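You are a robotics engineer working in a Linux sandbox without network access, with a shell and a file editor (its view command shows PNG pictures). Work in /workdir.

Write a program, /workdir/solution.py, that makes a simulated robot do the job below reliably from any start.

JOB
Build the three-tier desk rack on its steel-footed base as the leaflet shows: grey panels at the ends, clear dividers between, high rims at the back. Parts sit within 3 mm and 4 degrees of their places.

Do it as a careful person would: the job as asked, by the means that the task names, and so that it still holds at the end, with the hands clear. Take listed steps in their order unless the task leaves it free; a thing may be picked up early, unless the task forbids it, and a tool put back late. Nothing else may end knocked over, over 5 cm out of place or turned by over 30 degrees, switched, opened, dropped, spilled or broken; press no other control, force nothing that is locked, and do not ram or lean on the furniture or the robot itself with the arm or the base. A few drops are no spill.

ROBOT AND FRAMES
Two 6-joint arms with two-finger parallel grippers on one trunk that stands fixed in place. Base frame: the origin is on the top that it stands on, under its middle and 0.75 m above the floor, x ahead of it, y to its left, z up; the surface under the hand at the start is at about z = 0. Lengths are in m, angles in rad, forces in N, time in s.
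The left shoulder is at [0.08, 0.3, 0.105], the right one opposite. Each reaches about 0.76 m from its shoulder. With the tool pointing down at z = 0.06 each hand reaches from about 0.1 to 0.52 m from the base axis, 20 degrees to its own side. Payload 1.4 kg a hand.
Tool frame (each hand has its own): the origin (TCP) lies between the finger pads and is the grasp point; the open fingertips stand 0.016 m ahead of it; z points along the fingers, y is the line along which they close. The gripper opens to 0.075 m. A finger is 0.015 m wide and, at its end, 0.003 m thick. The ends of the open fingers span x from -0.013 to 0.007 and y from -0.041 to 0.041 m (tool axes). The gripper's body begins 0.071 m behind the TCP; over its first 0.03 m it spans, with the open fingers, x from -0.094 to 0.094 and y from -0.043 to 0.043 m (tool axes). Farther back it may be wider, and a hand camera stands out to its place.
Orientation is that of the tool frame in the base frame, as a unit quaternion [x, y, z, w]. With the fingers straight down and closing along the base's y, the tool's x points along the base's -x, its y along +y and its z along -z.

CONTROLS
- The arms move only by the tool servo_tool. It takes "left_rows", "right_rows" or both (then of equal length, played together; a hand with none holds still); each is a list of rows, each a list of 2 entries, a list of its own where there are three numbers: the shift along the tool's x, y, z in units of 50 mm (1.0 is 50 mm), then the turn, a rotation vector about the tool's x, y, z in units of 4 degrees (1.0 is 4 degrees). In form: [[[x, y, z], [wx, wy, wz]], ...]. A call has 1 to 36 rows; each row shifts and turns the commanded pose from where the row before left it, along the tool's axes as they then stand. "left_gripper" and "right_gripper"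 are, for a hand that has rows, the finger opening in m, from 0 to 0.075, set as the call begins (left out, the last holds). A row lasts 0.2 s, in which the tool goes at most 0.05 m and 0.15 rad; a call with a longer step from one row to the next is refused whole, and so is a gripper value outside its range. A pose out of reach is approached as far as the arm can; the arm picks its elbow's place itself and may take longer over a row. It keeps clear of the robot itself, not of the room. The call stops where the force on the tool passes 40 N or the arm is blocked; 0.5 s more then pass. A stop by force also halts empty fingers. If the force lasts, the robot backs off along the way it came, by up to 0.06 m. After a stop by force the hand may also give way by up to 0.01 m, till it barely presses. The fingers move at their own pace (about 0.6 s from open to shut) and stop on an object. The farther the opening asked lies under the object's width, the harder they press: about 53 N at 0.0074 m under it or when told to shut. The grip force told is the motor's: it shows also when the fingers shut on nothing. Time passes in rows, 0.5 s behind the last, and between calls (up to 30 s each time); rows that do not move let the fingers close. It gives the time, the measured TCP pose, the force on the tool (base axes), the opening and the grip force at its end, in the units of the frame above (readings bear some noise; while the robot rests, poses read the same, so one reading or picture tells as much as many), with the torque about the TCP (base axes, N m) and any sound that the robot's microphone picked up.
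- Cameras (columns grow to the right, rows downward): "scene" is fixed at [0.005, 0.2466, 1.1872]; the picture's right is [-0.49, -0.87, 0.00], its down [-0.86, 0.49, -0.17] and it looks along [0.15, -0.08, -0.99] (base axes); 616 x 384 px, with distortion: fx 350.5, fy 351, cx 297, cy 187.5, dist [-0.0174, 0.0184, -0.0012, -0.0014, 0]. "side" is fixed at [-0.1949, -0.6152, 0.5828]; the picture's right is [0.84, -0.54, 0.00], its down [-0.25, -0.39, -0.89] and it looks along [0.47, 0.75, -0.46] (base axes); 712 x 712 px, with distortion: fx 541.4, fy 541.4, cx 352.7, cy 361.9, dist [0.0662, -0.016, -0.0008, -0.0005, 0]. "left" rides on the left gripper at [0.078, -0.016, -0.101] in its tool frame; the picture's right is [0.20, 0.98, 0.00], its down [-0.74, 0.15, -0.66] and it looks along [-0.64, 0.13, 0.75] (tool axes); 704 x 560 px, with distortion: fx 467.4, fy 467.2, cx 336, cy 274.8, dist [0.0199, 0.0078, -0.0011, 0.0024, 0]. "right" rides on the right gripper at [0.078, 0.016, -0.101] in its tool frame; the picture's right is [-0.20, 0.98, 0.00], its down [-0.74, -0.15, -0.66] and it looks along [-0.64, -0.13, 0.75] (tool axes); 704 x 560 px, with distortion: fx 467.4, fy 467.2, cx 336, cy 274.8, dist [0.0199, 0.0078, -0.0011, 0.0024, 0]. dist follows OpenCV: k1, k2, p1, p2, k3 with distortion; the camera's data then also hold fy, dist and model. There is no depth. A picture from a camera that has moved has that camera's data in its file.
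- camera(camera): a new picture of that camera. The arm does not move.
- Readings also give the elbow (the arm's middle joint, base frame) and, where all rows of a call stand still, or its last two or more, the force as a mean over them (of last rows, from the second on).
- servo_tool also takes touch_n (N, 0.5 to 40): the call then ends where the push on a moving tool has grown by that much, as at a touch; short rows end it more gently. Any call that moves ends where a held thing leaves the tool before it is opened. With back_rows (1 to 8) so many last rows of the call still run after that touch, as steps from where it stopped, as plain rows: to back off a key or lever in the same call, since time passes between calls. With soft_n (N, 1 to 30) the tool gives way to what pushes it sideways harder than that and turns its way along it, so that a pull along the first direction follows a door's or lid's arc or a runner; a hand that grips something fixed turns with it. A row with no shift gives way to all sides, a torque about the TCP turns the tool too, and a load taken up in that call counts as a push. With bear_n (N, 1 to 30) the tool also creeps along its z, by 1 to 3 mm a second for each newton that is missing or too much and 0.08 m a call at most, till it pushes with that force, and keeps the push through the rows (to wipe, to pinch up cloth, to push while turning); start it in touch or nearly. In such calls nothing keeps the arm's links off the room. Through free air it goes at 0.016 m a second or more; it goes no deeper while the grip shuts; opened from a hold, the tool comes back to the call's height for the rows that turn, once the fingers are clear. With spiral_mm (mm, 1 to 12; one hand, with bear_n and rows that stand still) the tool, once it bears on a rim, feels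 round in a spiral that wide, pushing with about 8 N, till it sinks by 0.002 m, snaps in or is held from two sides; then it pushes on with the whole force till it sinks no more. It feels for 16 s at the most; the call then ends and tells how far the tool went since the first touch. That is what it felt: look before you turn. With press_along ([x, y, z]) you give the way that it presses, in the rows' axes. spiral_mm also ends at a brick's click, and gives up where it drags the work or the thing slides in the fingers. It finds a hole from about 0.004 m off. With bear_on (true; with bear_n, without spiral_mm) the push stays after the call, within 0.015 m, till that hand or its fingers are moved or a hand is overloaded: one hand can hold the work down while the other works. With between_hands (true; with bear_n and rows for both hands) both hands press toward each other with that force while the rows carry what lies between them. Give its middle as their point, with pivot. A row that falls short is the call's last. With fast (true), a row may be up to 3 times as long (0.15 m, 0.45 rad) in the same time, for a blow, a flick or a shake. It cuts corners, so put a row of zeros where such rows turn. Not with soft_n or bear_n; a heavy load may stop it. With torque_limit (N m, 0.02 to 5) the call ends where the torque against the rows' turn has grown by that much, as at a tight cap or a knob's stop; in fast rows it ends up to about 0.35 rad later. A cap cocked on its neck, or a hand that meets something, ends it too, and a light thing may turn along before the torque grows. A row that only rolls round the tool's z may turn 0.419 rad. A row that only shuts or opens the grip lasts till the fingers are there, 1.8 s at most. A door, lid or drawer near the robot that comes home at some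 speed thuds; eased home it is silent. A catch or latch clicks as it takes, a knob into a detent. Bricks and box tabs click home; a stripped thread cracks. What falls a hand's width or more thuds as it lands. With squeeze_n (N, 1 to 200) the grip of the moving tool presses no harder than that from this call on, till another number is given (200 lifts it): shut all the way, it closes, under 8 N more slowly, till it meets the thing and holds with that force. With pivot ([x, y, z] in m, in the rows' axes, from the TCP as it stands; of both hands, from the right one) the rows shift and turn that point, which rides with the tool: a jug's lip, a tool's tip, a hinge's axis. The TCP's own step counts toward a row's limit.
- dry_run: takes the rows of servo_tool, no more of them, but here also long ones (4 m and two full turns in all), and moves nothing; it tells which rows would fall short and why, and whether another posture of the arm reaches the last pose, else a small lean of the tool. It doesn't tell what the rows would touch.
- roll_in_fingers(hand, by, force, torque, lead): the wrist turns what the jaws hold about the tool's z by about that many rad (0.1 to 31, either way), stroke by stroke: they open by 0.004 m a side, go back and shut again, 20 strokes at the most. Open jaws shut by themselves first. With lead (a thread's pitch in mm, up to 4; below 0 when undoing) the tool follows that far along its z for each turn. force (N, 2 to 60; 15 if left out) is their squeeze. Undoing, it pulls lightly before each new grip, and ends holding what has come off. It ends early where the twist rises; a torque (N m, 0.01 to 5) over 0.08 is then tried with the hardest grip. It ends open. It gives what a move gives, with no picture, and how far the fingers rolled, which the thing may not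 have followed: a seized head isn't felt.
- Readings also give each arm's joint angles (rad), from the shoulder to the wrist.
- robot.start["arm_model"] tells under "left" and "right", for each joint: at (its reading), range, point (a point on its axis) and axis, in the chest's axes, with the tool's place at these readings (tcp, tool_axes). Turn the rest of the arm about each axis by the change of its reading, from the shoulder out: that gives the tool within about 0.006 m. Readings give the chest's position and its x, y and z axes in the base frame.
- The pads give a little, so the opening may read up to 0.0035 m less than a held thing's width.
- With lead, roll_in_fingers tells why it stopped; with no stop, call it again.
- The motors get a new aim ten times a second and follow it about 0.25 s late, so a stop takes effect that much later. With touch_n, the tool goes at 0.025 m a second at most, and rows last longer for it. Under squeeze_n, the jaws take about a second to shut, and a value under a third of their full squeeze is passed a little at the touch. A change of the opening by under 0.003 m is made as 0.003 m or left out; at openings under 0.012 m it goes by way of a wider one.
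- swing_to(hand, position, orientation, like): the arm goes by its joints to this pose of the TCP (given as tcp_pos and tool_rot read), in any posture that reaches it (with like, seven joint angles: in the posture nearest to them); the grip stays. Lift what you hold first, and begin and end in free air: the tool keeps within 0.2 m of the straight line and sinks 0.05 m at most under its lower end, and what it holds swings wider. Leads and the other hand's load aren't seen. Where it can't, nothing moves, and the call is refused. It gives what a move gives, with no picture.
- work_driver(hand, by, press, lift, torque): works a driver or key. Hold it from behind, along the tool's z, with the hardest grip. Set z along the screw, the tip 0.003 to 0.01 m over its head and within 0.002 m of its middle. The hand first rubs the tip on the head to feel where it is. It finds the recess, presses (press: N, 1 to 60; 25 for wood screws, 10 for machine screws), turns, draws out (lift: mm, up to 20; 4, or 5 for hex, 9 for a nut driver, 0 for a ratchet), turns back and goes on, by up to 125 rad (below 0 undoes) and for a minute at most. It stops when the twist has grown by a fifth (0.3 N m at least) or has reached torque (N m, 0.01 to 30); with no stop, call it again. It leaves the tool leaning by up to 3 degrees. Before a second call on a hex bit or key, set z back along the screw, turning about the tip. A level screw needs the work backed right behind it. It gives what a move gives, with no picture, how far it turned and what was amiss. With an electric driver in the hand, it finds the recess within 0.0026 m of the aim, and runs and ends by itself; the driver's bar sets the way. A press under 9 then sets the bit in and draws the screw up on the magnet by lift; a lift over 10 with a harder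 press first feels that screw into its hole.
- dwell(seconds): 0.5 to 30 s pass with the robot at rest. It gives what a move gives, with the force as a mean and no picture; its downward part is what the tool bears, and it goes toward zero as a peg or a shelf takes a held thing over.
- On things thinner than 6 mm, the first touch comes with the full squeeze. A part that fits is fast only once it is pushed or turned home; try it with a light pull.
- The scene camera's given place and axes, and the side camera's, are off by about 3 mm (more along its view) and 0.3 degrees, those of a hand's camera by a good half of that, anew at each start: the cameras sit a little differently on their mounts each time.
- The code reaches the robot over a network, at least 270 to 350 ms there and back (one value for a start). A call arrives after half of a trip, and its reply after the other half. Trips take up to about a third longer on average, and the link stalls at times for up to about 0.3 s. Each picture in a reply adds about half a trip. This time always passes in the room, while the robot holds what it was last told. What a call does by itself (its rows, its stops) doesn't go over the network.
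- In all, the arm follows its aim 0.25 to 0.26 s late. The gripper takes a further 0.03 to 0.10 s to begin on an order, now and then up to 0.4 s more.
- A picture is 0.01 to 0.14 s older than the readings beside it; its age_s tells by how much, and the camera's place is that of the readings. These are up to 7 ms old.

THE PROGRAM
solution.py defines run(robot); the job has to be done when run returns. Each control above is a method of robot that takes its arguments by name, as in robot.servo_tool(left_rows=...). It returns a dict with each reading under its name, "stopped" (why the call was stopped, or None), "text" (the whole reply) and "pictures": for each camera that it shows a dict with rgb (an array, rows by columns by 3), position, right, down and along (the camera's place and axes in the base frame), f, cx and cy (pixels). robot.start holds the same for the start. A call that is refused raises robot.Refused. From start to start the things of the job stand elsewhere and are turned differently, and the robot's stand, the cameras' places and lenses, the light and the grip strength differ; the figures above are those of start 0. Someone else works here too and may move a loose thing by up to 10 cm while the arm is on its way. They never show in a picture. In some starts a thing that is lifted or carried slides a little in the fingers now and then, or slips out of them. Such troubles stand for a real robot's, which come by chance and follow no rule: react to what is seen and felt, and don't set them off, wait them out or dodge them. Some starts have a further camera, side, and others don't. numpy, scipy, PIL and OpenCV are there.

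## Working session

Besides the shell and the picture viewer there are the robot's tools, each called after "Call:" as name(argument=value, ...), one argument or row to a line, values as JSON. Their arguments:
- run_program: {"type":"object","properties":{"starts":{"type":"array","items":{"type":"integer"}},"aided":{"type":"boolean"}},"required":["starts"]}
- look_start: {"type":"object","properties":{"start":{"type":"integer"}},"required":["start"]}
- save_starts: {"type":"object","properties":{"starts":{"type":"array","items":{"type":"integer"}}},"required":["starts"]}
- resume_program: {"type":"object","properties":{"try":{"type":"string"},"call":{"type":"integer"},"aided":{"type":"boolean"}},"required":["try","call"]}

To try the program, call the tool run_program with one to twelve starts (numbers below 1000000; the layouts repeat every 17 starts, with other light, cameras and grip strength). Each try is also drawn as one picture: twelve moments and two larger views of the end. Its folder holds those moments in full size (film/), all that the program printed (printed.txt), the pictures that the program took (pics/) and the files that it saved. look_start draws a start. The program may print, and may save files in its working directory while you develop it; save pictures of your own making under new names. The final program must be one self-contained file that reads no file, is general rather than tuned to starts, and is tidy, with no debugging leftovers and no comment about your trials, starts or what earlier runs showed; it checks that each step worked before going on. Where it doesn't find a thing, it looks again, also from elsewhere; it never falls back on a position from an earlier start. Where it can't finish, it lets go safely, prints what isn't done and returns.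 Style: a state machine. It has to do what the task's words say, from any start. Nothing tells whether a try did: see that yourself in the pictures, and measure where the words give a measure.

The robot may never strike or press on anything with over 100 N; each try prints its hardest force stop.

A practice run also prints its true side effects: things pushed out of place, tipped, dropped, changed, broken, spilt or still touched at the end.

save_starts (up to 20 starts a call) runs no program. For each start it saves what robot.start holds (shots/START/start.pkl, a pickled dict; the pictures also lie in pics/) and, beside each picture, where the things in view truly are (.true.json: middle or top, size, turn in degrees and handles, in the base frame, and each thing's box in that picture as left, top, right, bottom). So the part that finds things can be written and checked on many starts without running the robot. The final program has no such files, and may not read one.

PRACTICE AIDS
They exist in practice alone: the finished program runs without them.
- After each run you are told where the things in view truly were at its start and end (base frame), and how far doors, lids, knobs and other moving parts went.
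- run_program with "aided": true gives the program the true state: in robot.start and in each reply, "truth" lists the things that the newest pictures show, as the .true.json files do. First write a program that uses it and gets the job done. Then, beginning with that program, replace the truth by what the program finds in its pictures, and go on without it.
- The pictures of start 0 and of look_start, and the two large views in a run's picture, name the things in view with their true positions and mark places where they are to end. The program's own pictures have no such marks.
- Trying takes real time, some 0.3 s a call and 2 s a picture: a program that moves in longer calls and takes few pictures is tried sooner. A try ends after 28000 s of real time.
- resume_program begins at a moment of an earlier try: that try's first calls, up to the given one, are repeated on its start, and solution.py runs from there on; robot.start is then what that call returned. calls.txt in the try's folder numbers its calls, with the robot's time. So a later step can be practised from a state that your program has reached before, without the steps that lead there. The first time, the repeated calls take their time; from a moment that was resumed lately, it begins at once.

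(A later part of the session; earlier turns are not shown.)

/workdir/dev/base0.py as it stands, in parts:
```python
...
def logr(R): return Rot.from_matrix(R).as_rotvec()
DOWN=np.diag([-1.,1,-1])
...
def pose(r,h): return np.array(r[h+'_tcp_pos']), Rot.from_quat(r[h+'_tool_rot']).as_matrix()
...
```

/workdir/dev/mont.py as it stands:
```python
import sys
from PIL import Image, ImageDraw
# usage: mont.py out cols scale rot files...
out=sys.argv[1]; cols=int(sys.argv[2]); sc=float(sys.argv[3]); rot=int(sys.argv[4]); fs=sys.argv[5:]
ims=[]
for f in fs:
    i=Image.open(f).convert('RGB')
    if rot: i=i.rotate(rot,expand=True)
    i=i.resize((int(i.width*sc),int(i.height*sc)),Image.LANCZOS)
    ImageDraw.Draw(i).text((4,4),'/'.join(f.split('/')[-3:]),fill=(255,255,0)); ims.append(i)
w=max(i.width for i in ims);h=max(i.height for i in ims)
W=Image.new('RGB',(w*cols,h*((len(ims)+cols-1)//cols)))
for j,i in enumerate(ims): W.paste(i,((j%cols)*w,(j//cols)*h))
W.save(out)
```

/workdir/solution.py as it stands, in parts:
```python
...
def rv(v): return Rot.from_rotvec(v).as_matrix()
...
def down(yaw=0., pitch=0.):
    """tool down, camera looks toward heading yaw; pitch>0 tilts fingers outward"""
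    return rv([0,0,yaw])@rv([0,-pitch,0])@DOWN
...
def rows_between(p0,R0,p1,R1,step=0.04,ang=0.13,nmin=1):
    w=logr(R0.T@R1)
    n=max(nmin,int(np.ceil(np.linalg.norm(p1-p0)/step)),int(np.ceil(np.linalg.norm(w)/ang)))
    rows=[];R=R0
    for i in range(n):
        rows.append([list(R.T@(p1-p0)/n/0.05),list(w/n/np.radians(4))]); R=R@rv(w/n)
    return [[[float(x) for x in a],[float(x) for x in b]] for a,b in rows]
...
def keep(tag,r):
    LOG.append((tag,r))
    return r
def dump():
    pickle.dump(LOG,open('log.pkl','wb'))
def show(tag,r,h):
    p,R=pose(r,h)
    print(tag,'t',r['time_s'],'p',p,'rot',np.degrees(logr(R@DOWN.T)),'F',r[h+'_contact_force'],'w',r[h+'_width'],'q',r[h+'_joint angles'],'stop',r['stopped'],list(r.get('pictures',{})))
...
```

View /workdir/view/a.png

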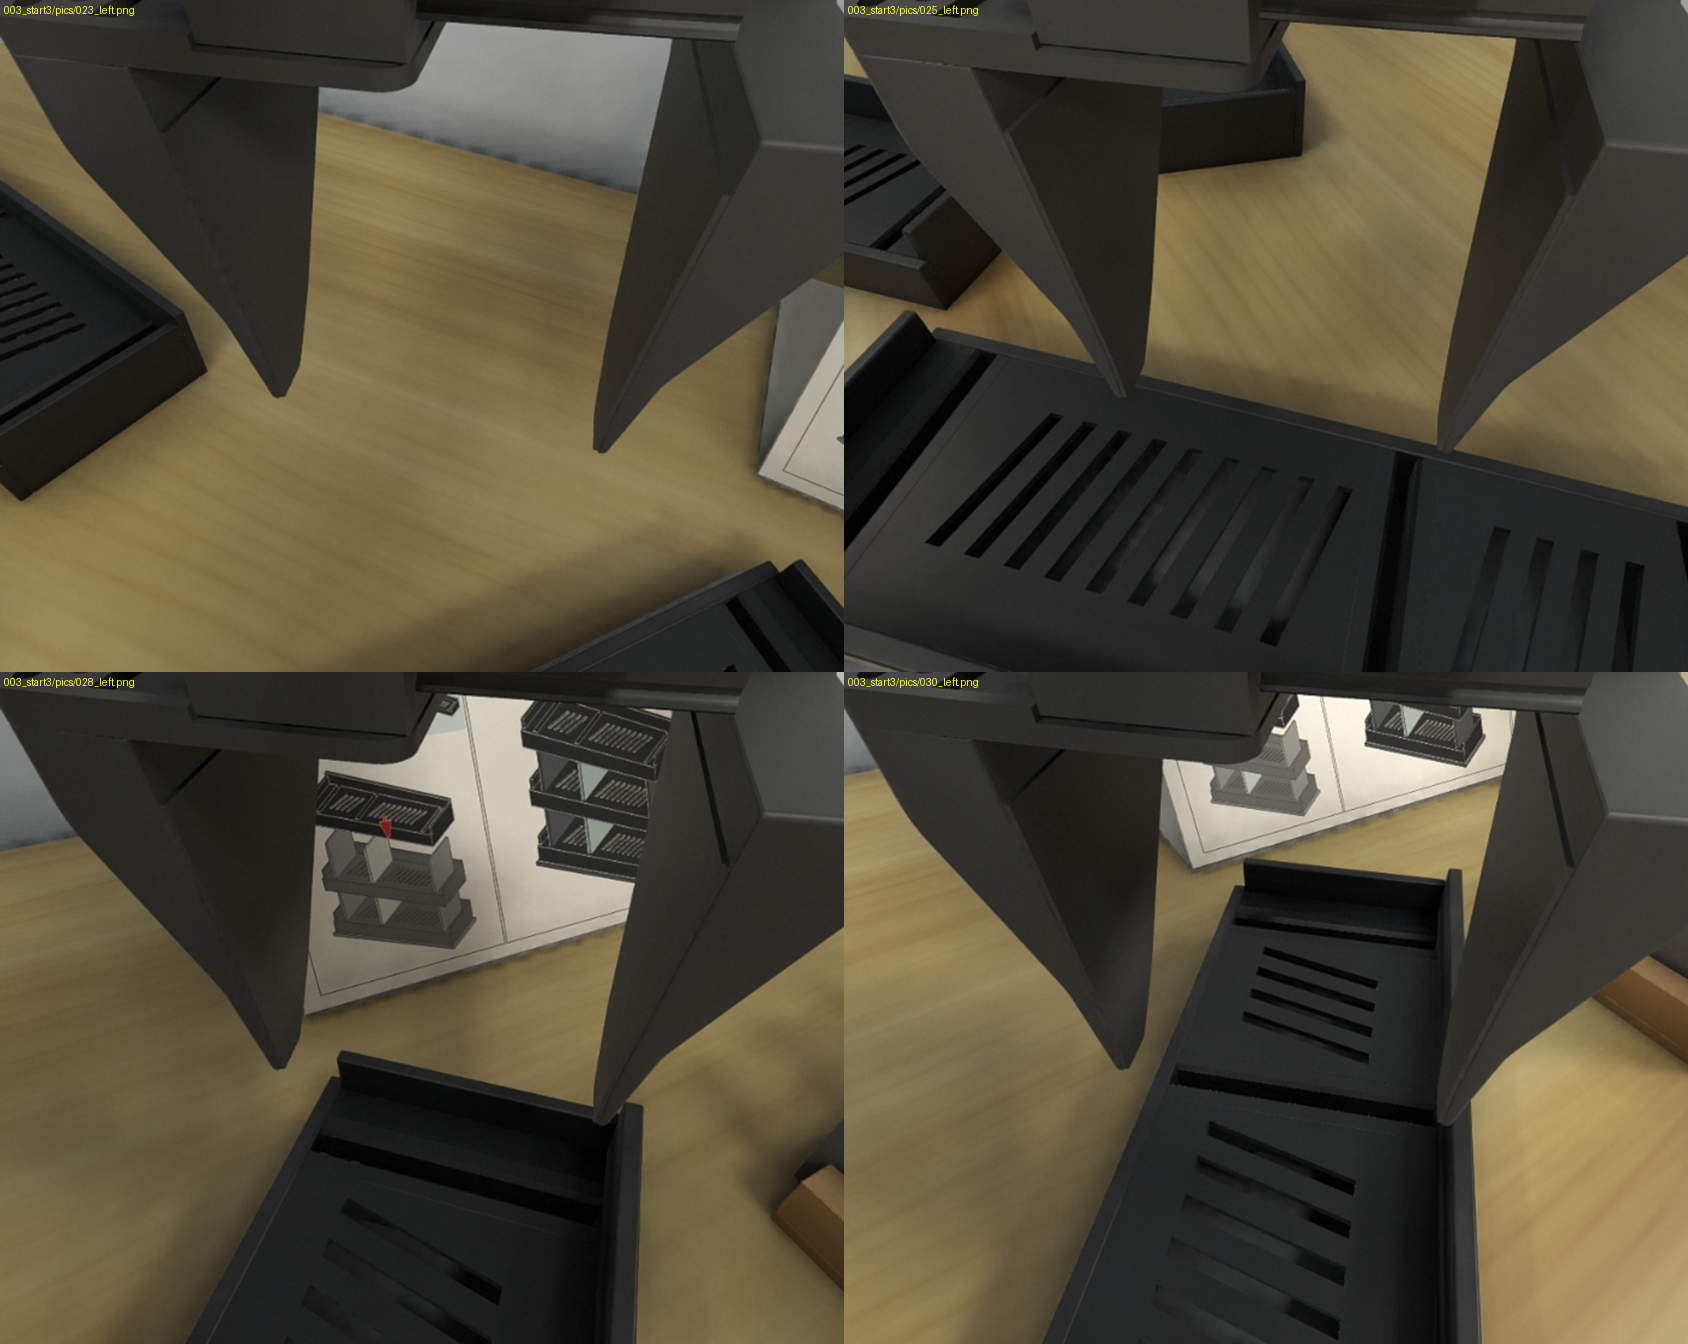

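View /workdir/view/b.png

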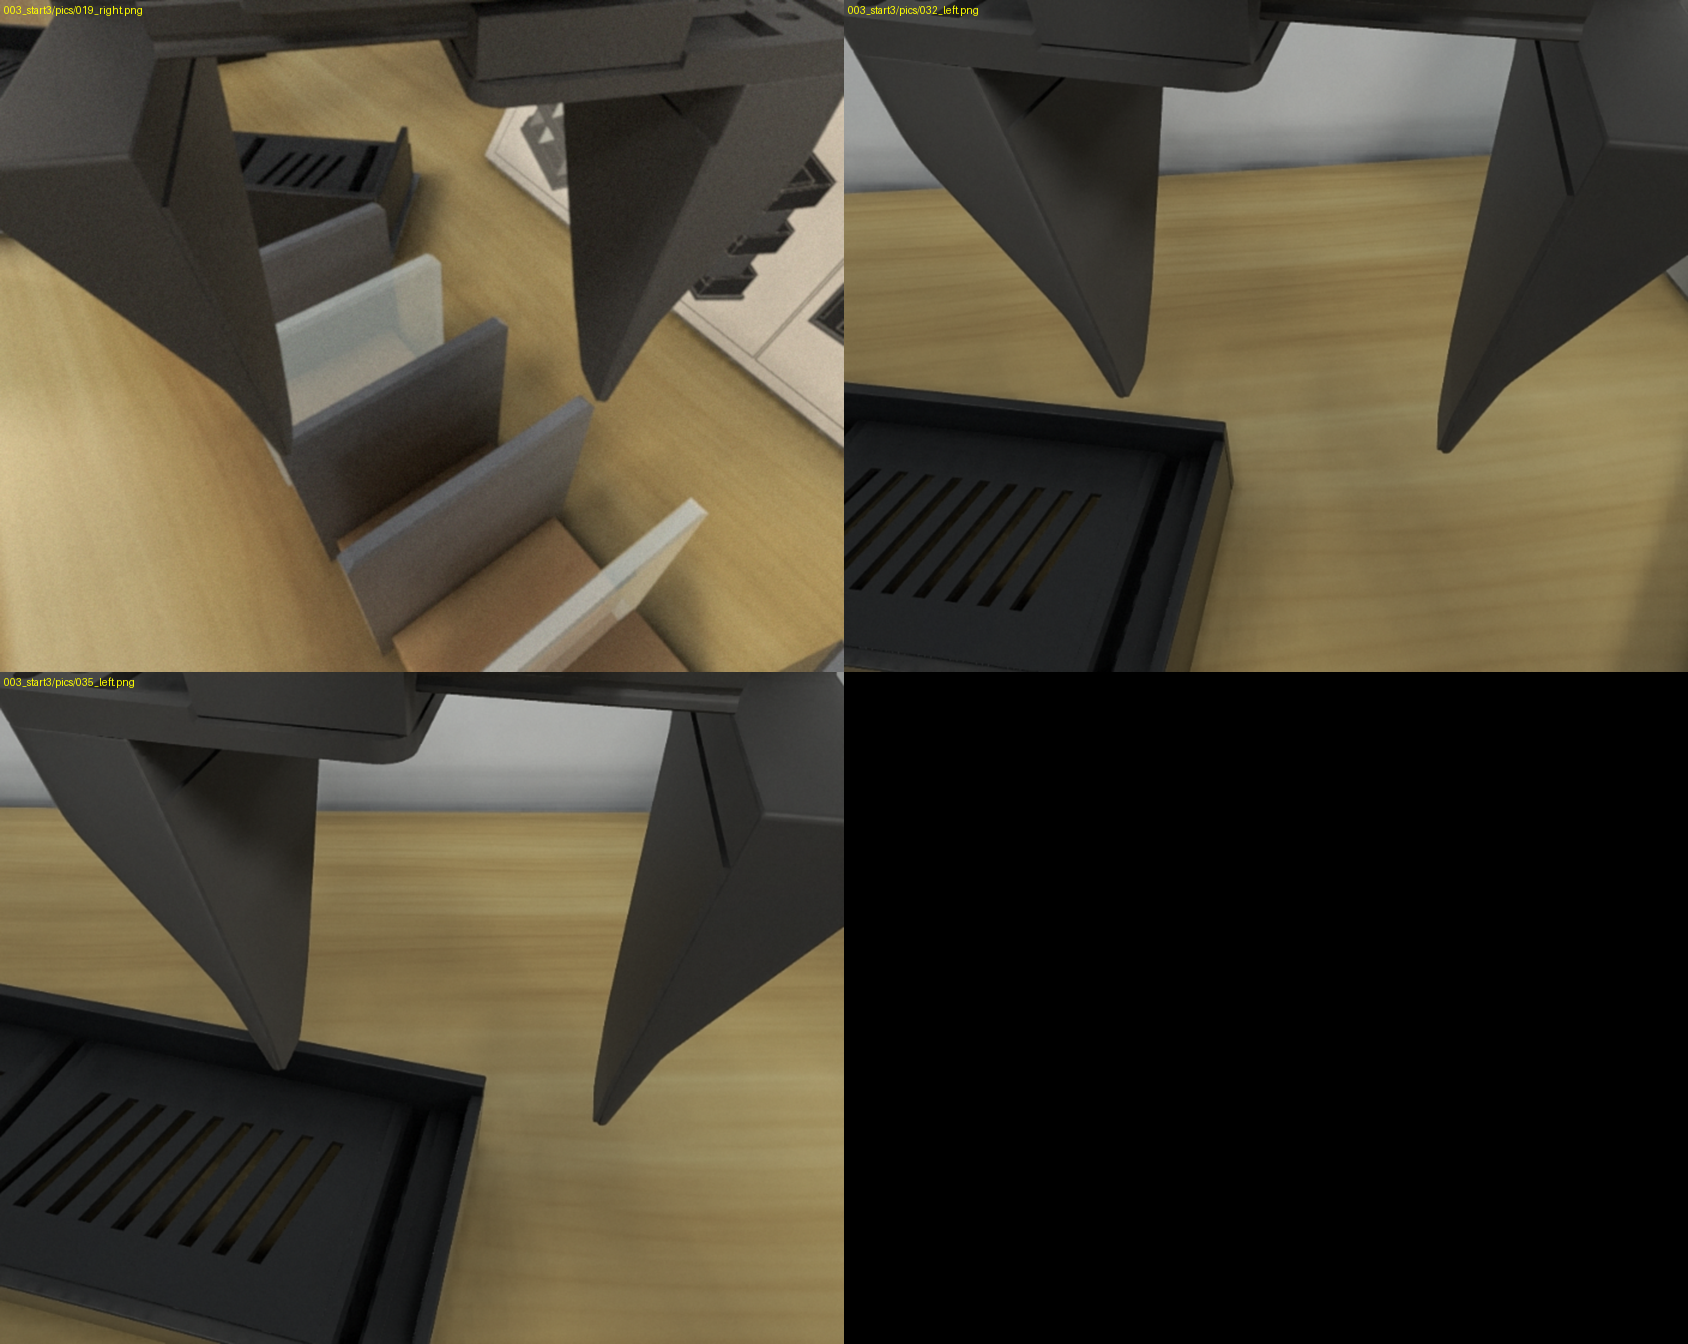

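```bash
cd /workdir; cat > dev/enh.py <<'EOF'
import sys, numpy as np, cv2
# enh.py in out x0 y0 x1 y1 scale [hi] ; picture rotated 180 first if hand cam
f,out=sys.argv[1:3]; x0,y0,x1,y1=map(int,sys.argv[3:7]); sc=float(sys.argv[7]); hi=float(sys.argv[8]) if len(sys.argv)>8 else 80
im=cv2.imread(f)
if 'left' in f or 'right' in f: im=im[::-1,::-1]
im=im[y0:y1,x0:x1].astype(np.float32)
im=np.clip(im/hi,0,1)**0.8*255
cv2.imwrite(out,cv2.resize(im,None,fx=sc,fy=sc,interpolation=cv2.INTER_CUBIC).clip(0,255).astype(np.uint8))
EOF
d=runs/003_start3/pics; python3 dev/enh.py $d/025_left.png view/a.png 0 0 704 560 2.2 75; python3 dev/enh.py $d/030_left.png view/b.png 130 130 600 560 3 75
```

```text
(no output)
```

View /workdir/view/a.png

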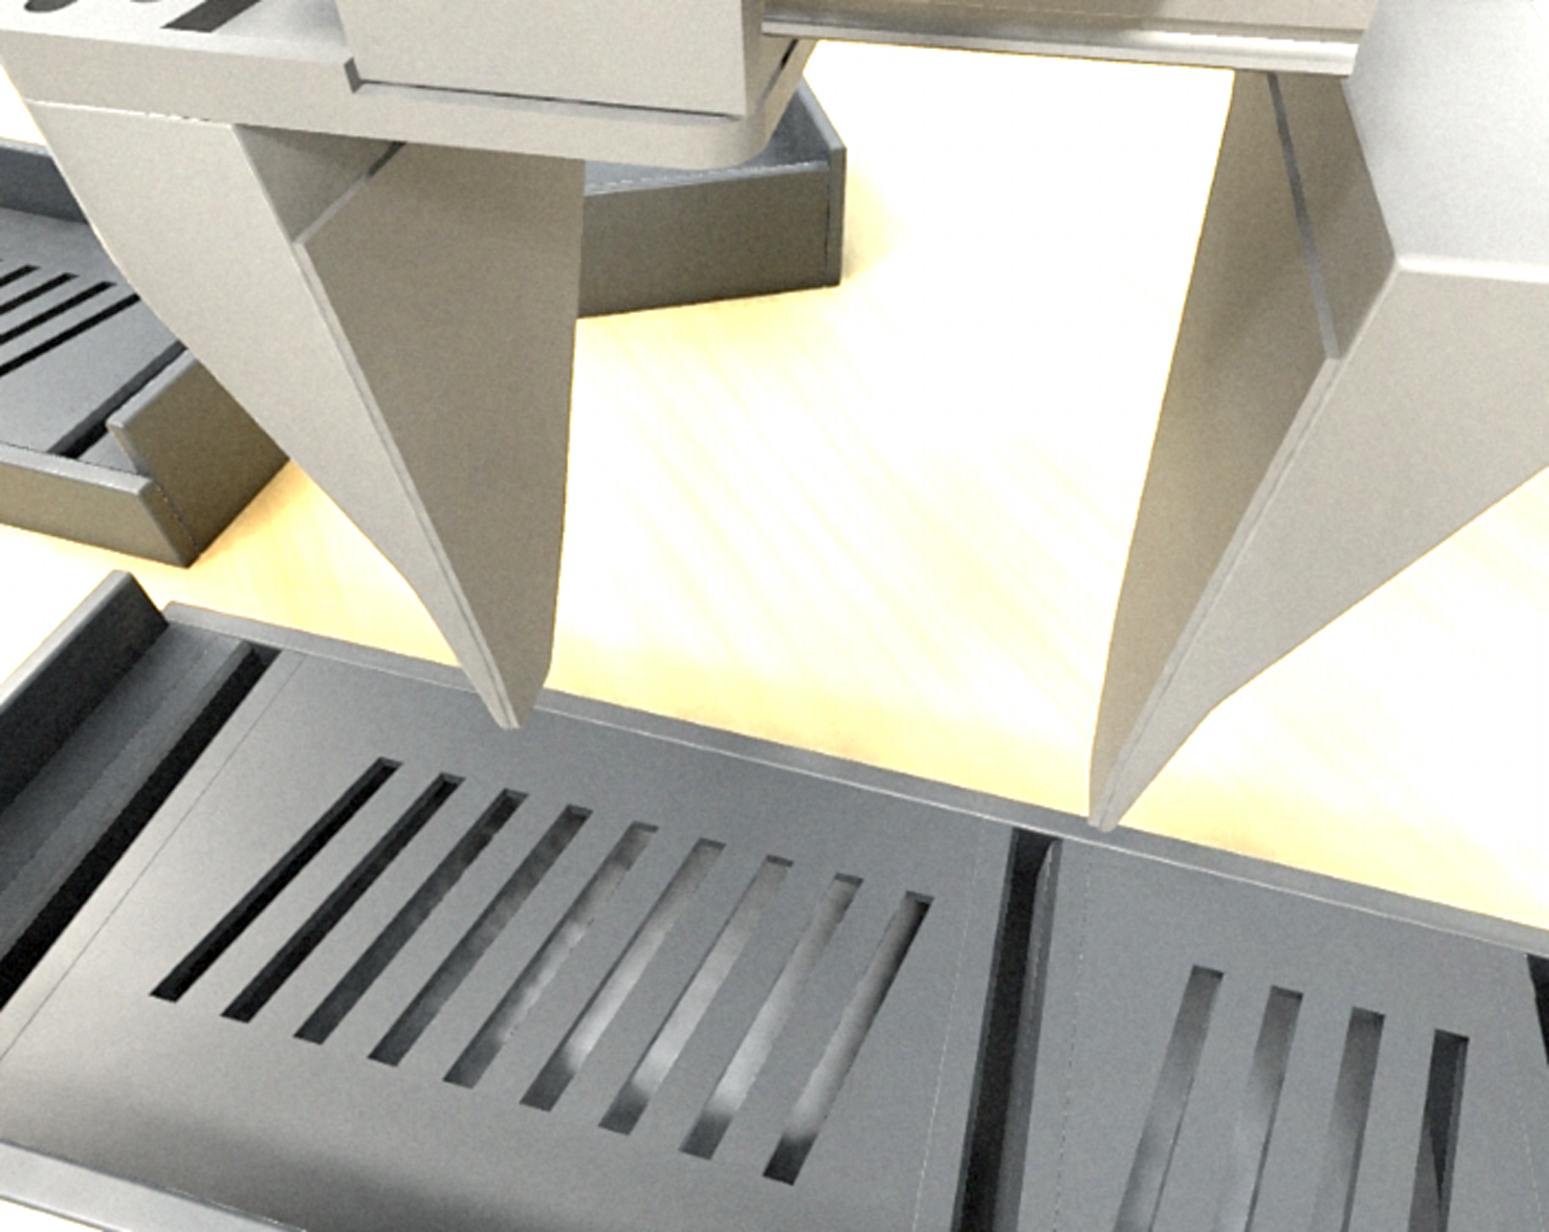

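View /workdir/view/b.png

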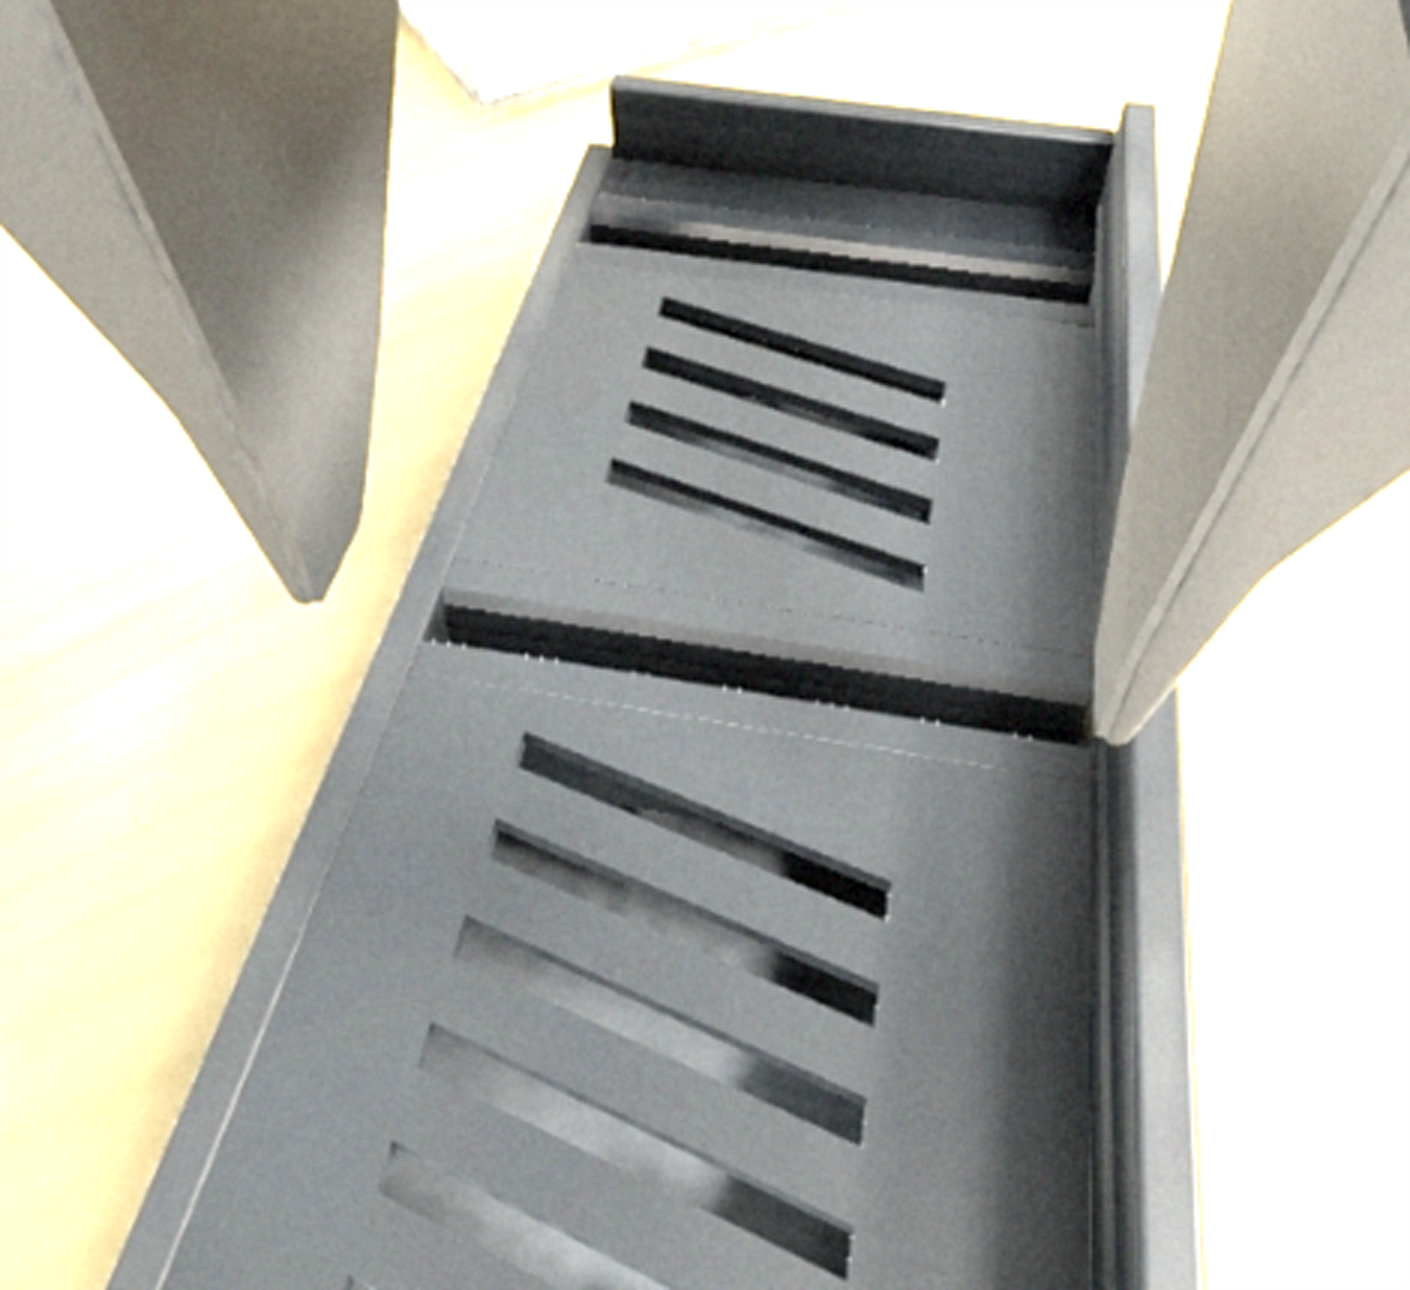

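```bash
cd /workdir; cat > dev/kin0.py <<'EOF'
L1,L2,L3,L4,OFFX,FORE=0.264,0.2522,0.0743,0.1659,0.0441,1.8107
SGN={'left':np.array([-1,1,1,1,1,1.]),'right':np.array([1,1,1,1,-1,-1.])}
AX={'left':np.array([0.06,0.3,0.105]),'right':np.array([0.06,-0.3,0.105])}
QLO=np.array([-2.58,-1.536,0.035,-1.536,-1.536,-2.059]);QHI=np.array([2.58,2.059,3.054,1.536,1.536,2.059])
def canon(h,q7):
    q=np.array([q7[0],q7[1],q7[3],q7[4],q7[5]-np.pi/2,q7[6]]); return q*SGN[h]
def uncanon(h,a):
    q=np.array(a)*SGN[h]; return [q[0],q[1],0.,q[2],q[3],q[4]+np.pi/2,q[5]]
def Rx(a): c,s=np.cos(a),np.sin(a); return np.array([[1,0,0],[0,c,-s],[0,s,c]])
def Ry(a): c,s=np.cos(a),np.sin(a); return np.array([[c,0,s],[0,1,0],[-s,0,c]])
def Rz(a): c,s=np.cos(a),np.sin(a); return np.array([[c,-s,0],[s,c,0],[0,0,1]])
def fk(h,a,full=False):
    Z=Rz(a[0]); S=AX[h]+Z@[0.02,0,0]
    E=S+Z@[L1*np.sin(a[1]),0,L1*np.cos(a[1])]
    f=FORE-a[1]-a[2]; J=E+Z@[L2*np.cos(f),0,L2*np.sin(f)]
    R4=Z@Ry(a[1]+a[2]+a[3]-np.pi); W=J+R4@[0,0,-L3]
    R=R4@Rx(a[4])@Rz(a[5])@DOWN
    p=W+R@[OFFX,0,L4]
    return (p,R,S,E,J,W,R4) if full else (p,R)
def ik(h,p,R):
    W=p-R@[OFFX,0,L4]; d=W-AX[h]; a1=np.arctan2(d[1],d[0])
    M=Rz(-a1)@R@DOWN
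    a5=np.arcsin(np.clip(-M[1,2],-1,1)); th=np.arctan2(M[0,2],M[2,2]); a6=np.arctan2(M[1,0],M[1,1])
    r=np.hypot(d[0],d[1])-0.02+L3*np.sin(th); z=d[2]+L3*np.cos(th)
    D=np.hypot(r,z); c=(L1**2+D*D-L2**2)/(2*L1*D)
    if abs(c)>1: return None
    q2=np.arctan2(r,z)-np.arccos(c)
    f=np.arctan2(z-L1*np.cos(q2),r-L1*np.sin(q2)); q3=FORE-f-q2
    return np.array([a1,q2,q3,th+np.pi-q2-q3,a5,a6])
def margin(a):
    return -1 if a is None else min((a-QLO).min(),(QHI-a).min())
CAM={'left':np.array([0.078,-0.016,-0.101]),'right':np.array([0.078,0.016,-0.101])}
EOF
cat dev/base0.py dev/kin0.py > dev/lib0.py; cat > dev/t1.py <<'EOF'
from lib0 import *
L=pickle.load(open('../runs/003_start3/log.pkl','rb'))
for tag,r in L:
    if 'left_tcp_pos' in r:
        for h in ('left','right'):
            a=canon(h,r[h+'_joint angles']); p,R=fk(h,a); p0,R0=pose(r,h)
            if h[0]==tag[0]: print(tag,h,(p-p0)*1000,np.degrees(logr(R@R0.T)),np.abs(ik(h,p0,R0)-a).max())
print(L[3][1]['taken'], L[3][1]['truth'][0])
r=L[0][1]
for h in ('left','right'):
    p0,R0=pose(r,h); c=r['pictures'][h]
    print(R0.T@(c['position']-p0),R0.T@c['right'],R0.T@c['down'],R0.T@c['along'])
EOF
cd dev; python3 t1.py
```

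```text
l up left [-0.5079 -0.0375 -0.4903] [-0.0717  0.1204  0.005 ] 0.0030032686167351663
r up right [ 0.0389 -0.103   0.1716] [ 0.0292 -0.0283  0.047 ] 0.001224992196223974
r leaf1 right [-0.2799 -0.3533  0.372 ] [-0.0253  0.0361 -0.0038] 0.0018987988914429543
r leaf2 right [ 0.0065  0.5643 -0.4221] [-0.072   0.0159 -0.0073] 0.0019841666708668715
r leaf3 right [-0.2112  0.0993  0.4169] [ 0.0323 -0.0125 -0.0199] 0.00481710192288054
r leaf4 right [-0.4662  0.1637  0.2565] [ 0.0272  0.0164 -0.0362] 0.0022993533100070795
r leaf5 right [-0.2282  0.0207 -0.4003] [-0.0522  0.0039 -0.0457] 0.0021526740551214285
r pan1 right [-0.3898 -0.3492  0.0637] [-0.0114  0.102  -0.0428] 0.001911268421156187
r pan2 right [-0.2201  0.0326  0.2186] [0.0154 0.005  0.0939] 0.001049293779607996
r back right [-0.0809 -0.1155  0.5385] [-0.0021 -0.0112  0.0232] 0.001970341832525424
l base left [-0.3669 -0.5225 -0.0068] [-0.0677  0.046  -0.0125] 0.0013186044942694597
l base left [-0.0568  0.0231 -0.0801] [ 0.0846  0.0228 -0.0892] 0.0014853026599678833
l base left [-0.1863  0.1819 -0.2328] [ 0.0593 -0.0086  0.0686] 0.0019681247958474035
l base left [-0.3417 -0.0287  0.3138] [0.039  0.0856 0.0254] 0.0026142738516634623
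l shelf left [-0.0377 -0.2544  0.0906] [-0.0811 -0.0156  0.0088] 0.0014185813039378197
l shelf left [-0.0802 -0.0051 -0.1219] [ 0.0053  0.1083 -0.0125] 0.0017279335521049877
 {'name': 'rack base', 'centre': [0.295, 0.242, 0.029], 'size': [0.31, 0.114, 0.058], 'yaw': 136.0, 'tilt': 0, 'foot_top_z': [0.0, 0.058]}
[ 0.0778 -0.0153 -0.1013] [0.203  0.9792 0.0009] [-0.7377  0.1534 -0.6575] [-0.6439  0.1327  0.7534]
[ 0.0771  0.016  -0.1012] [-0.2014  0.9795 -0.0022] [-0.7373 -0.1531 -0.6581] [-0.6449 -0.1309  0.7529]
```

```bash
cd /workdir; cat > dev/mv0.py <<'EOF'
class Bot:
    def __init__(s,robot): s.robot=robot; s.r=robot.start; keep('start',s.r)
    def call(s,tag,h,fn='servo_tool',**k):
        s.r=getattr(s.robot,fn)(**k); keep(tag,s.r); show(tag,s.r,h)
        for l in s.r['text'].split('\n'):
            if not any(l.startswith(x) for x in ('time_s','left_','right_','chest','left joints','right joints')): print('    |',l)
        return s.r
    def q(s,h): return canon(h,s.r[h+'_joint angles'])
    def path(s,h,poses,tag,**k):
        p0,R0=pose(s.r,h); rows=[]
        for p,R in poses:
            rows+=rows_between(p0,R0,p,R,0.045,0.14); p0,R0=p,R
        for i in range(0,len(rows),36): s.call(tag,h,**{h+'_rows':rows[i:i+36]},**k)
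    def joint(s,h,a,tag,**k):
        a0=s.q(h); n=int(np.ceil(max(np.abs(a-a0).max()/0.1,np.linalg.norm(fk(h,a)[0]-fk(h,a0)[0])/0.035,1)))
        s.path(h,[fk(h,a0+(a-a0)*(i+1)/n) for i in range(n)],tag,**k)
    def go(s,h,p,R,tag,**k):
        a=ik(h,np.array(p),R); assert margin(a)>0,(tag,a); s.joint(h,a,tag,**k)
    def rel(s,h,d,w=(0,0,0),tag='rel',n=1,**k):
        p0,R0=pose(s.r,h); s.call(tag,h,**{h+'_rows':rows_between(p0,R0,p0+np.array(d),rv(w)@R0,nmin=n)},**k)
    def cam(s,c,tag=''):
        x=s.robot.camera(camera=c); keep('cam '+tag,x); return x['pictures'][c]
BODY=np.array([[0,0.04,0.016],[0,-0.04,0.016],[0.094,0.043,-0.071],[0.094,-0.043,-0.071],[-0.094,0.043,-0.071],[-0.094,-0.043,-0.071],[0.1,0,-0.12]])
CAMR={'left':np.array([[0.203,0.979,0],[-0.738,0.153,-0.657],[-0.644,0.133,0.753]]).T,'right':np.array([[-0.203,0.979,0],[-0.738,-0.153,-0.657],[-0.644,-0.133,0.753]]).T}
def views(h,T,n,dist,rng,zmin=0.075,ok=lambda P:True,vrange=(90,200)):
    out=[]
    while len(out)<n*30:
        R=rv([0,0,rng.uniform(-3.14,3.14)])@rv([rng.uniform(-.5,.5),rng.uniform(-0.7,0.6),0])@DOWN
        d=CAMR[h]@np.array([rng.uniform(-.1,.1),(rng.uniform(*vrange)-275)/467,1]); d/=np.linalg.norm(d)
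        c=T-R@d*rng.uniform(*dist); p=c-R@CAM[h]; a=ik(h,p,R)
        P=p+BODY@R.T
        if margin(a)>0.08 and P[:,2].min()>zmin and a[1]>-0.5 and ok(P): out.append((a,c))
    sel=[out[0]]
    while len(sel)<n: sel.append(max(out,key=lambda o:min(np.linalg.norm(o[1]-x[1]) for x in sel)))
    sel.sort(key=lambda o:o[0][5]+o[0][0])
    return [o[0] for o in sel]
EOF
cat > dev/e2.py <<'EOF'
def run(robot):
    b=Bot(robot); h='left'
    b.rel(h,[0,0,0],tag='zero')
    b.rel(h,[0,0,0],tag='zero')
    for ax in range(3):
        for sg in (1,-1):
            for i in range(5):
                d=np.zeros(3); d[ax]=0.002*sg; b.rel(h,d,tag=f'ax{ax} {sg}')
    b.rel(h,[-0.08,0,0],tag='big');b.rel(h,[0,0,0],tag='zero');b.rel(h,[0,0,0],tag='zero',n=10)
    b.rel(h,[0.08,0,0],tag='big');b.rel(h,[0,0,0],tag='zero')
    b.rel(h,[-0.08,0,0],tag='big');b.rel(h,[0.08,0,0],tag='big')
    rng=np.random.default_rng(0)
    ok=lambda P: P[:,1].min()>-0.08 and P[:,0].min()>0.1
    for T,n,dist in (([0.23,0.251,0.03],8,(0.2,0.33)),([0.524,0.223,0.03],8,(0.2,0.33)),([0.22,0.36,0.03],2,(0.13,0.17)),([0.24,0.14,0.03],2,(0.13,0.17))):
        for a in views(h,np.array(T),n,dist,rng,0.1 if dist[0]>0.15 else 0.07,ok):
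            b.joint(h,a,'view'); b.cam(h)
    b.go(h,[0.35,0.3,0.14],down(),'home')
    h='right'
    b.go(h,[0.2,-0.5,0.2],down(-1,0.3),'up')
    ok=lambda P: P[:,1].max()<0.15 and P[:,0].min()>0.1 and P[:,0].max()<0.42
    for a in views(h,np.array([0.269,-0.122,0.04]),8,(0.2,0.3),rng,0.13,ok):
        b.joint(h,a,'view'); b.cam(h)
    b.cam('scene')
    dump()
EOF
cat dev/lib0.py dev/mv0.py dev/e2.py > solution.py
```

```text
(no output)
```

Call:
run_program(
  starts=[9],
  aided=true,
)

```text
start 9: the program ran to its end; ended at 190 s after 98 calls; force stops 0; side effects: none; picture: runs/004_start9/film.png
truly, at the start (base frame, m): rack base middle [0.269, -0.122, 0.029], turned -91.0 degrees; grey end panel middle [0.293, -0.365, 0.055], turned -90.0 degrees; clear rack divider middle [0.293, -0.409, 0.055], turned -90.0 degrees; grey end panel middle [0.293, -0.453, 0.055], turned -90.0 degrees; black rack shelf middle [0.23, 0.251, 0.025], turned 94.0 degrees; grey end panel middle [0.293, -0.497, 0.055], turned -90.0 degrees; clear rack divider middle [0.293, -0.541, 0.055], turned -90.0 degrees; grey end panel middle [0.293, -0.585, 0.055], turned -90.0 degrees; black rack shelf middle [0.524, 0.223, 0.025], turned 49.0 degrees; leaflet middle [0.516, -0.359, 0.133], turned -70.0 degrees
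truly, at the end (base frame, m): rack base middle [0.269, -0.122, 0.029], turned -91.0 degrees; grey end panel middle [0.293, -0.365, 0.055], turned -90.0 degrees; clear rack divider middle [0.293, -0.409, 0.055], turned -90.0 degrees; grey end panel middle [0.293, -0.453, 0.055], turned -90.0 degrees; black rack shelf middle [0.23, 0.251, 0.025], turned 94.0 degrees; grey end panel middle [0.293, -0.497, 0.055], turned -90.0 degrees; clear rack divider middle [0.293, -0.541, 0.055], turned -90.0 degrees; grey end panel middle [0.293, -0.585, 0.055], turned -90.0 degrees; black rack shelf middle [0.524, 0.223, 0.025], turned 49.0 degrees; leaflet middle [0.516, -0.359, 0.133], turned -70.0 degrees
 1.279, 0.974, 1.847] stop None []
view t 128.7 p [0.2178 0.356  0.0927] rot [-15.8847 -31.2881 -50.9033] F [3.1, 0.5, 0.5] w 0.0749 q [-0.684, -0.426, 0.0, 2.302, 1.293, 0.979, -1.606] stop None []
view t 133.2 p [0.1702 0.3357 0.0928] rot [-15.9465  -2.7733  20.9153] F [-3.0, -0.6, -2.3] w 0.0749 q [-0.611, -0.391, 0.0, 2.293, 1.312, 1.3, -0.253] stop None []
    | left hand out of reach, approached as far as the arm can: row 15 (row 15: the arm would meet the robot's body; short by 0.001 m and 0.087 rad)
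view t 145.9 p [0.258  0.1469 0.0861] rot [ -31.7074  -11.9816 -130.6285] F [-1.8, 1.0, -1.0] w 0.0749 q [0.522, 0.007, 0.0, 1.97, 1.307, 1.122, -1.843] stop None []
view t 152.2 p [0.251  0.1243 0.0844] rot [ -0.9199  -7.4743 -15.5235] F [1.4, -0.4, -0.3] w 0.0749 q [0.709, 0.005, 0.0, 1.967, 1.051, 1.627, 0.433] stop None []
home t 155.3 p [0.347  0.3022 0.1439] rot [ 0.4583 -2.4059  1.833 ] F [-5.1, -1.1, -2.5] w 0.0749 q [-0.007, 0.188, 0.0, 1.538, 1.374, 1.58, 0.024] stop None []
up t 158.2 p [ 0.2015 -0.4997  0.1929] rot [ -7.7649 -15.0521 -54.713 ] F [0.7, -0.1, -1.7] w 0.0749 q [-0.953, -0.162, 0.0, 1.691, 1.328, 1.574, 0.007] stop None []
view t 163.7 p [ 0.3145 -0.2067  0.1823] rot [  24.6649   27.6964 -112.3012] F [2.2, -2.5, 0.7] w 0.0749 q [-0.113, -0.195, 0.0, 1.957, 1.346, 1.026, 1.915] stop None []
view t 166.3 p [ 0.2868 -0.1155  0.1566] rot [ 15.5416  20.892  -86.4979] F [-2.9, -1.3, -1.9] w 0.0749 q [0.318, -0.098, 0.0, 1.92, 1.253, 1.162, 1.864] stop None []
view t 169.5 p [ 0.2111 -0.052   0.1732] rot [  6.5506 -15.126  -52.8814] F [0.0, -1.6, -2.4] w 0.0749 q [1.025, -0.098, 0.0, 1.723, 1.382, 1.815, 1.937] stop None []
view t 172.6 p [ 0.2431 -0.1491  0.2021] rot [ 11.9822  -3.9941 -42.6425] F [2.6, 1.4, 2.1] w 0.0749 q [0.454, -0.234, 0.0, 1.744, 1.435, 1.484, 1.208] stop None []
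view t 177.3 p [ 0.2188 -0.1402  0.1664] rot [ -3.1224 -16.3058  20.816 ] F [0.5, 0.1, 2.5] w 0.0749 q [0.862, -0.19, 0.0, 1.819, 1.325, 1.789, 0.475] stop None []
view t 180.4 p [ 0.2045 -0.193   0.1798] rot [ -2.5264 -20.9326  57.8655] F [-0.2, 2.3, 1.9] w 0.0749 q [0.827, -0.461, 0.0, 1.962, 1.319, 1.719, -0.218] stop None []
view t 184.5 p [ 0.2669 -0.214   0.1527] rot [ 18.8107 -27.0404  94.7066] F [-0.9, 1.4, 0.9] w 0.0749 q [0.223, -0.333, 0.0, 1.997, 1.295, 1.093, -1.426] stop None []
view t 188.1 p [ 0.2309 -0.1406  0.1581] rot [-39.1504 -19.7305 143.5513] F [1.2, 1.9, 2.0] w 0.0749 q [1.279, -0.473, 0.0, 2.241, 1.08, 2.07, -1.393] stop None []
```

```bash
cd /workdir; head -42 runs/004_start9/printed.txt | sed -e 's/w 0.07[0-9]* //; s/stop None \[\]//' | cut -c1-150; grep '|' runs/004_start9/printed.txt | cut -c1-200; python3 dev/mont.py view/a.png 6 0.42 180 $(ls runs/004_start9/pics/*_left.png runs/004_start9/pics/*_right.png | grep -v 000_)
```

```text
zero t 1.0 p [0.3978 0.2937 0.1178] rot [-0.6875  0.5729  0.2292] F [-0.1, 0.1, 0.3] q [0.01, 0.44, 0.0, 1.316, 1.395, 1.559, 0.014] 
zero t 2.0 p [0.3978 0.2937 0.1178] rot [-0.6875  0.5729  0.2292] F [0.0, 1.4, 0.0] q [0.01, 0.44, 0.0, 1.316, 1.395, 1.559, 0.014] 
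ax0 1 t 3.2 p [0.3977 0.2938 0.1177] rot [-0.6875  0.5729  0.2292] F [-3.7, 0.4, -1.4] q [0.01, 0.44, 0.0, 1.316, 1.396, 1.559, 0.014] 
ax0 1 t 4.4 p [0.3998 0.2939 0.1196] rot [-0.6875  0.2292  0.2292] F [-5.8, 0.0, -2.2] q [0.01, 0.442, 0.0, 1.307, 1.396, 1.559, 0.014] 
ax0 1 t 5.5 p [0.4025 0.2942 0.1207] rot [-0.6875 -0.2292  0.2292] F [-6.1, -0.2, -2.6] q [0.009, 0.449, 0.0, 1.292, 1.4, 1.559, 0.014] 
ax0 1 t 6.6 p [0.4038 0.2939 0.1199] rot [-0.6875 -0.1146  0.2292] F [-5.6, -0.2, -1.9] q [0.01, 0.456, 0.0, 1.283, 1.401, 1.559, 0.014] 
ax0 1 t 7.8 p [0.405  0.2936 0.1195] rot [-0.6875  0.      0.2292] F [-6.8, 0.3, -2.5] q [0.01, 0.463, 0.0, 1.276, 1.403, 1.559, 0.014] 
ax0 -1 t 8.9 p [0.4059 0.2938 0.1203] rot [-0.6875 -0.1146  0.2292] F [-2.4, 1.2, -1.0] q [0.01, 0.463, 0.0, 1.271, 1.405, 1.559, 0.014] 
ax0 -1 t 10.0 p [0.406  0.2936 0.1204] rot [-0.6875 -0.1146  0.1146] F [1.5, 0.4, 1.0] q [0.01, 0.463, 0.0, 1.271, 1.405, 1.559, 0.014] 
ax0 -1 t 11.3 p [0.4046 0.2936 0.119 ] rot [-0.6875  0.2292  0.2292] F [3.1, 0.5, 2.0] q [0.01, 0.463, 0.0, 1.278, 1.405, 1.559, 0.014] 
ax0 -1 t 12.4 p [0.4014 0.2938 0.1163] rot [-0.6875  1.0313  0.2292] F [4.2, 0.3, 1.3] q [0.01, 0.463, 0.0, 1.292, 1.405, 1.559, 0.014] 
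ax0 -1 t 13.5 p [0.3987 0.2936 0.1143] rot [-0.6875  1.6042  0.2292] F [6.1, 0.4, 2.6] q [0.01, 0.461, 0.0, 1.302, 1.405, 1.559, 0.014] 
ax1 1 t 14.6 p [0.3986 0.2946 0.1141] rot [-0.6875  1.7187  0.3437] F [4.5, 0.1, 1.0] q [0.009, 0.461, 0.0, 1.304, 1.405, 1.559, 0.012] 
ax1 1 t 15.6 p [0.3986 0.2948 0.1141] rot [-0.6875  1.7187  0.3437] F [5.2, -0.7, 2.0] q [0.007, 0.461, 0.0, 1.304, 1.405, 1.559, 0.012] 
ax1 1 t 16.8 p [0.3984 0.2965 0.1137] rot [-0.6875  1.7187  0.3437] F [6.0, -0.6, 1.2] q [0.003, 0.461, 0.0, 1.306, 1.405, 1.559, 0.009] 
ax1 1 t 17.9 p [0.3982 0.2989 0.1132] rot [-0.6875  1.7187  0.3437] F [6.0, -1.2, 1.9] q [-0.003, 0.461, 0.0, 1.307, 1.403, 1.559, 0.002] 
ax1 1 t 19.3 p [0.3979 0.3008 0.1126] rot [-0.6875  1.8333  0.3437] F [5.8, -0.8, 1.3] q [-0.009, 0.461, 0.0, 1.312, 1.4, 1.559, -0.002] 
ax1 -1 t 20.4 p [0.3978 0.3007 0.1126] rot [-0.6875  1.8333  0.3437] F [3.8, -1.0, -0.6] q [-0.007, 0.461, 0.0, 1.312, 1.401, 1.559, -0.002] 
ax1 -1 t 21.5 p [0.3977 0.3001 0.1125] rot [-0.6875  1.8333  0.2292] F [4.7, 0.3, 2.2] q [-0.007, 0.461, 0.0, 1.312, 1.4, 1.559, -0.002] 
ax1 -1 t 22.6 p [0.3976 0.2988 0.1124] rot [-0.6875  1.8333  0.1146] F [4.3, 0.5, 0.2] q [-0.003, 0.461, 0.0, 1.312, 1.4, 1.559, -0.002] 
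ax1 -1 t 23.8 p [0.3976 0.2984 0.1124] rot [-0.6875  1.8333  0.1146] F [4.8, -0.2, 1.0] q [-0.002, 0.459, 0.0, 1.312, 1.4, 1.559, 0.0] 
ax1 -1 t 24.9 p [0.3975 0.2967 0.1125] rot [-0.6875  1.8333  0.    ] F [3.3, 1.2, 1.0] q [0.003, 0.459, 0.0, 1.312, 1.4, 1.559, 0.003] 
ax2 1 t 26.0 p [0.3972 0.2966 0.1127] rot [-0.6875  1.9478  0.1146] F [0.1, 1.0, -0.6] q [0.003, 0.459, 0.0, 1.312, 1.401, 1.559, 0.005] 
ax2 1 t 27.2 p [0.397  0.2965 0.1129] rot [-0.6875  1.9478  0.1146] F [-0.3, 0.3, -2.0] q [0.003, 0.459, 0.0, 1.312, 1.403, 1.559, 0.005] 
ax2 1 t 28.4 p [0.3969 0.2965 0.1141] rot [-0.6875  1.9478  0.    ] F [-0.1, 1.3, -2.2] q [0.003, 0.459, 0.0, 1.309, 1.408, 1.559, 0.005] 
ax2 1 t 29.5 p [0.3973 0.2961 0.117 ] rot [-0.6875  1.8333  0.1146] F [-2.4, 1.4, -2.1] q [0.003, 0.459, 0.0, 1.295, 1.417, 1.559, 0.005] 
ax2 1 t 30.6 p [0.3978 0.2962 0.1193] rot [-0.6875  1.7187  0.1146] F [-1.3, 0.4, -3.4] q [0.003, 0.459, 0.0, 1.286, 1.426, 1.559, 0.005] 
ax2 -1 t 31.8 p [0.398  0.2961 0.1193] rot [-0.6875  1.7187  0.1146] F [0.7, 1.1, -1.4] q [0.005, 0.459, 0.0, 1.286, 1.424, 1.559, 0.005] 
ax2 -1 t 32.9 p [0.3982 0.2961 0.1193] rot [-0.6875  1.6042  0.    ] F [1.4, 0.3, -1.0] q [0.005, 0.459, 0.0, 1.286, 1.424, 1.559, 0.005] 
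ax2 -1 t 34.0 p [0.3985 0.296  0.1189] rot [-0.6875  1.375   0.    ] F [4.7, 0.5, 1.7] q [0.005, 0.459, 0.0, 1.286, 1.421, 1.559, 0.005] 
ax2 -1 t 35.1 p [0.3989 0.2959 0.1177] rot [-0.6875  1.375   0.    ] F [4.9, 0.0, 1.1] q [0.005, 0.459, 0.0, 1.293, 1.414, 1.559, 0.005] 
ax2 -1 t 36.3 p [0.3975 0.2959 0.1136] rot [-0.6875  1.8333  0.    ] F [5.3, 1.2, 1.8] q [0.005, 0.457, 0.0, 1.311, 1.405, 1.559, 0.005] 
big t 37.9 p [0.3157 0.2959 0.117 ] rot [-0.6875  1.9478  0.    ] F [3.4, 0.8, 1.8] q [0.007, 0.134, 0.0, 1.719, 1.321, 1.559, 0.007] 
zero t 39.1 p [0.3184 0.2958 0.1158] rot [-0.6875  1.2604  0.1146] F [3.6, 1.2, 1.9] q [0.007, 0.134, 0.0, 1.723, 1.307, 1.559, 0.007] 
zero t 42.0 p [0.3182 0.2957 0.1157] rot [-0.6875  1.2604  0.    ] F [4.5, 0.5, 1.8] q [0.007, 0.134, 0.0, 1.723, 1.307, 1.559, 0.009] 
big t 43.6 p [0.399  0.2946 0.1184] rot [-0.6875 -1.0313  0.    ] F [-4.7, -0.3, -1.0] q [0.009, 0.417, 0.0, 1.342, 1.365, 1.559, 0.009] 
zero t 44.8 p [0.3949 0.2947 0.1194] rot [-0.6875  0.      0.    ] F [-5.2, 0.6, -3.2] q [0.009, 0.417, 0.0, 1.34, 1.384, 1.559, 0.009] 
big t 46.3 p [0.3169 0.2953 0.1178] rot [-0.6875  1.9478  0.1146] F [2.9, 0.2, 1.3] q [0.009, 0.14, 0.0, 1.71, 1.325, 1.559, 0.01] 
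big t 47.7 p [0.4004 0.2945 0.1196] rot [-0.6875 -0.9167  0.2292] F [-3.8, 0.1, -2.7] q [0.009, 0.424, 0.0, 1.328, 1.374, 1.559, 0.012] 
view t 53.4 p [0.2473 0.2713 0.1333] rot [   1.9759   -1.2702 -125.4724] F [1.4, 0.6, 1.9] q [0.387, -0.408, 0.0, 2.119, 1.398, 1.58, -1.803] 
view t 56.9 p [0.2023 0.2261 0.1214] rot [  22.615     4.3334 -110.5022] F [0.2, 1.0, 1.8] q [1.047, -0.344, 0.0, 2.215, 1.361, 1.901, -0.888] 
view t 61.4 p [0.2217 0.3212 0.1195] rot [-16.038  -28.3463 -72.482 ] F [0.8, -0.4, -0.9] q [-0.421, -0.473, 0.0, 2.21, 1.412, 1.04, -1.717] 
    | left hand out of reach, approached as far as the arm can: row 15 (row 15: the arm would meet the robot's body; short by 0.001 m and 0.087 rad)
```

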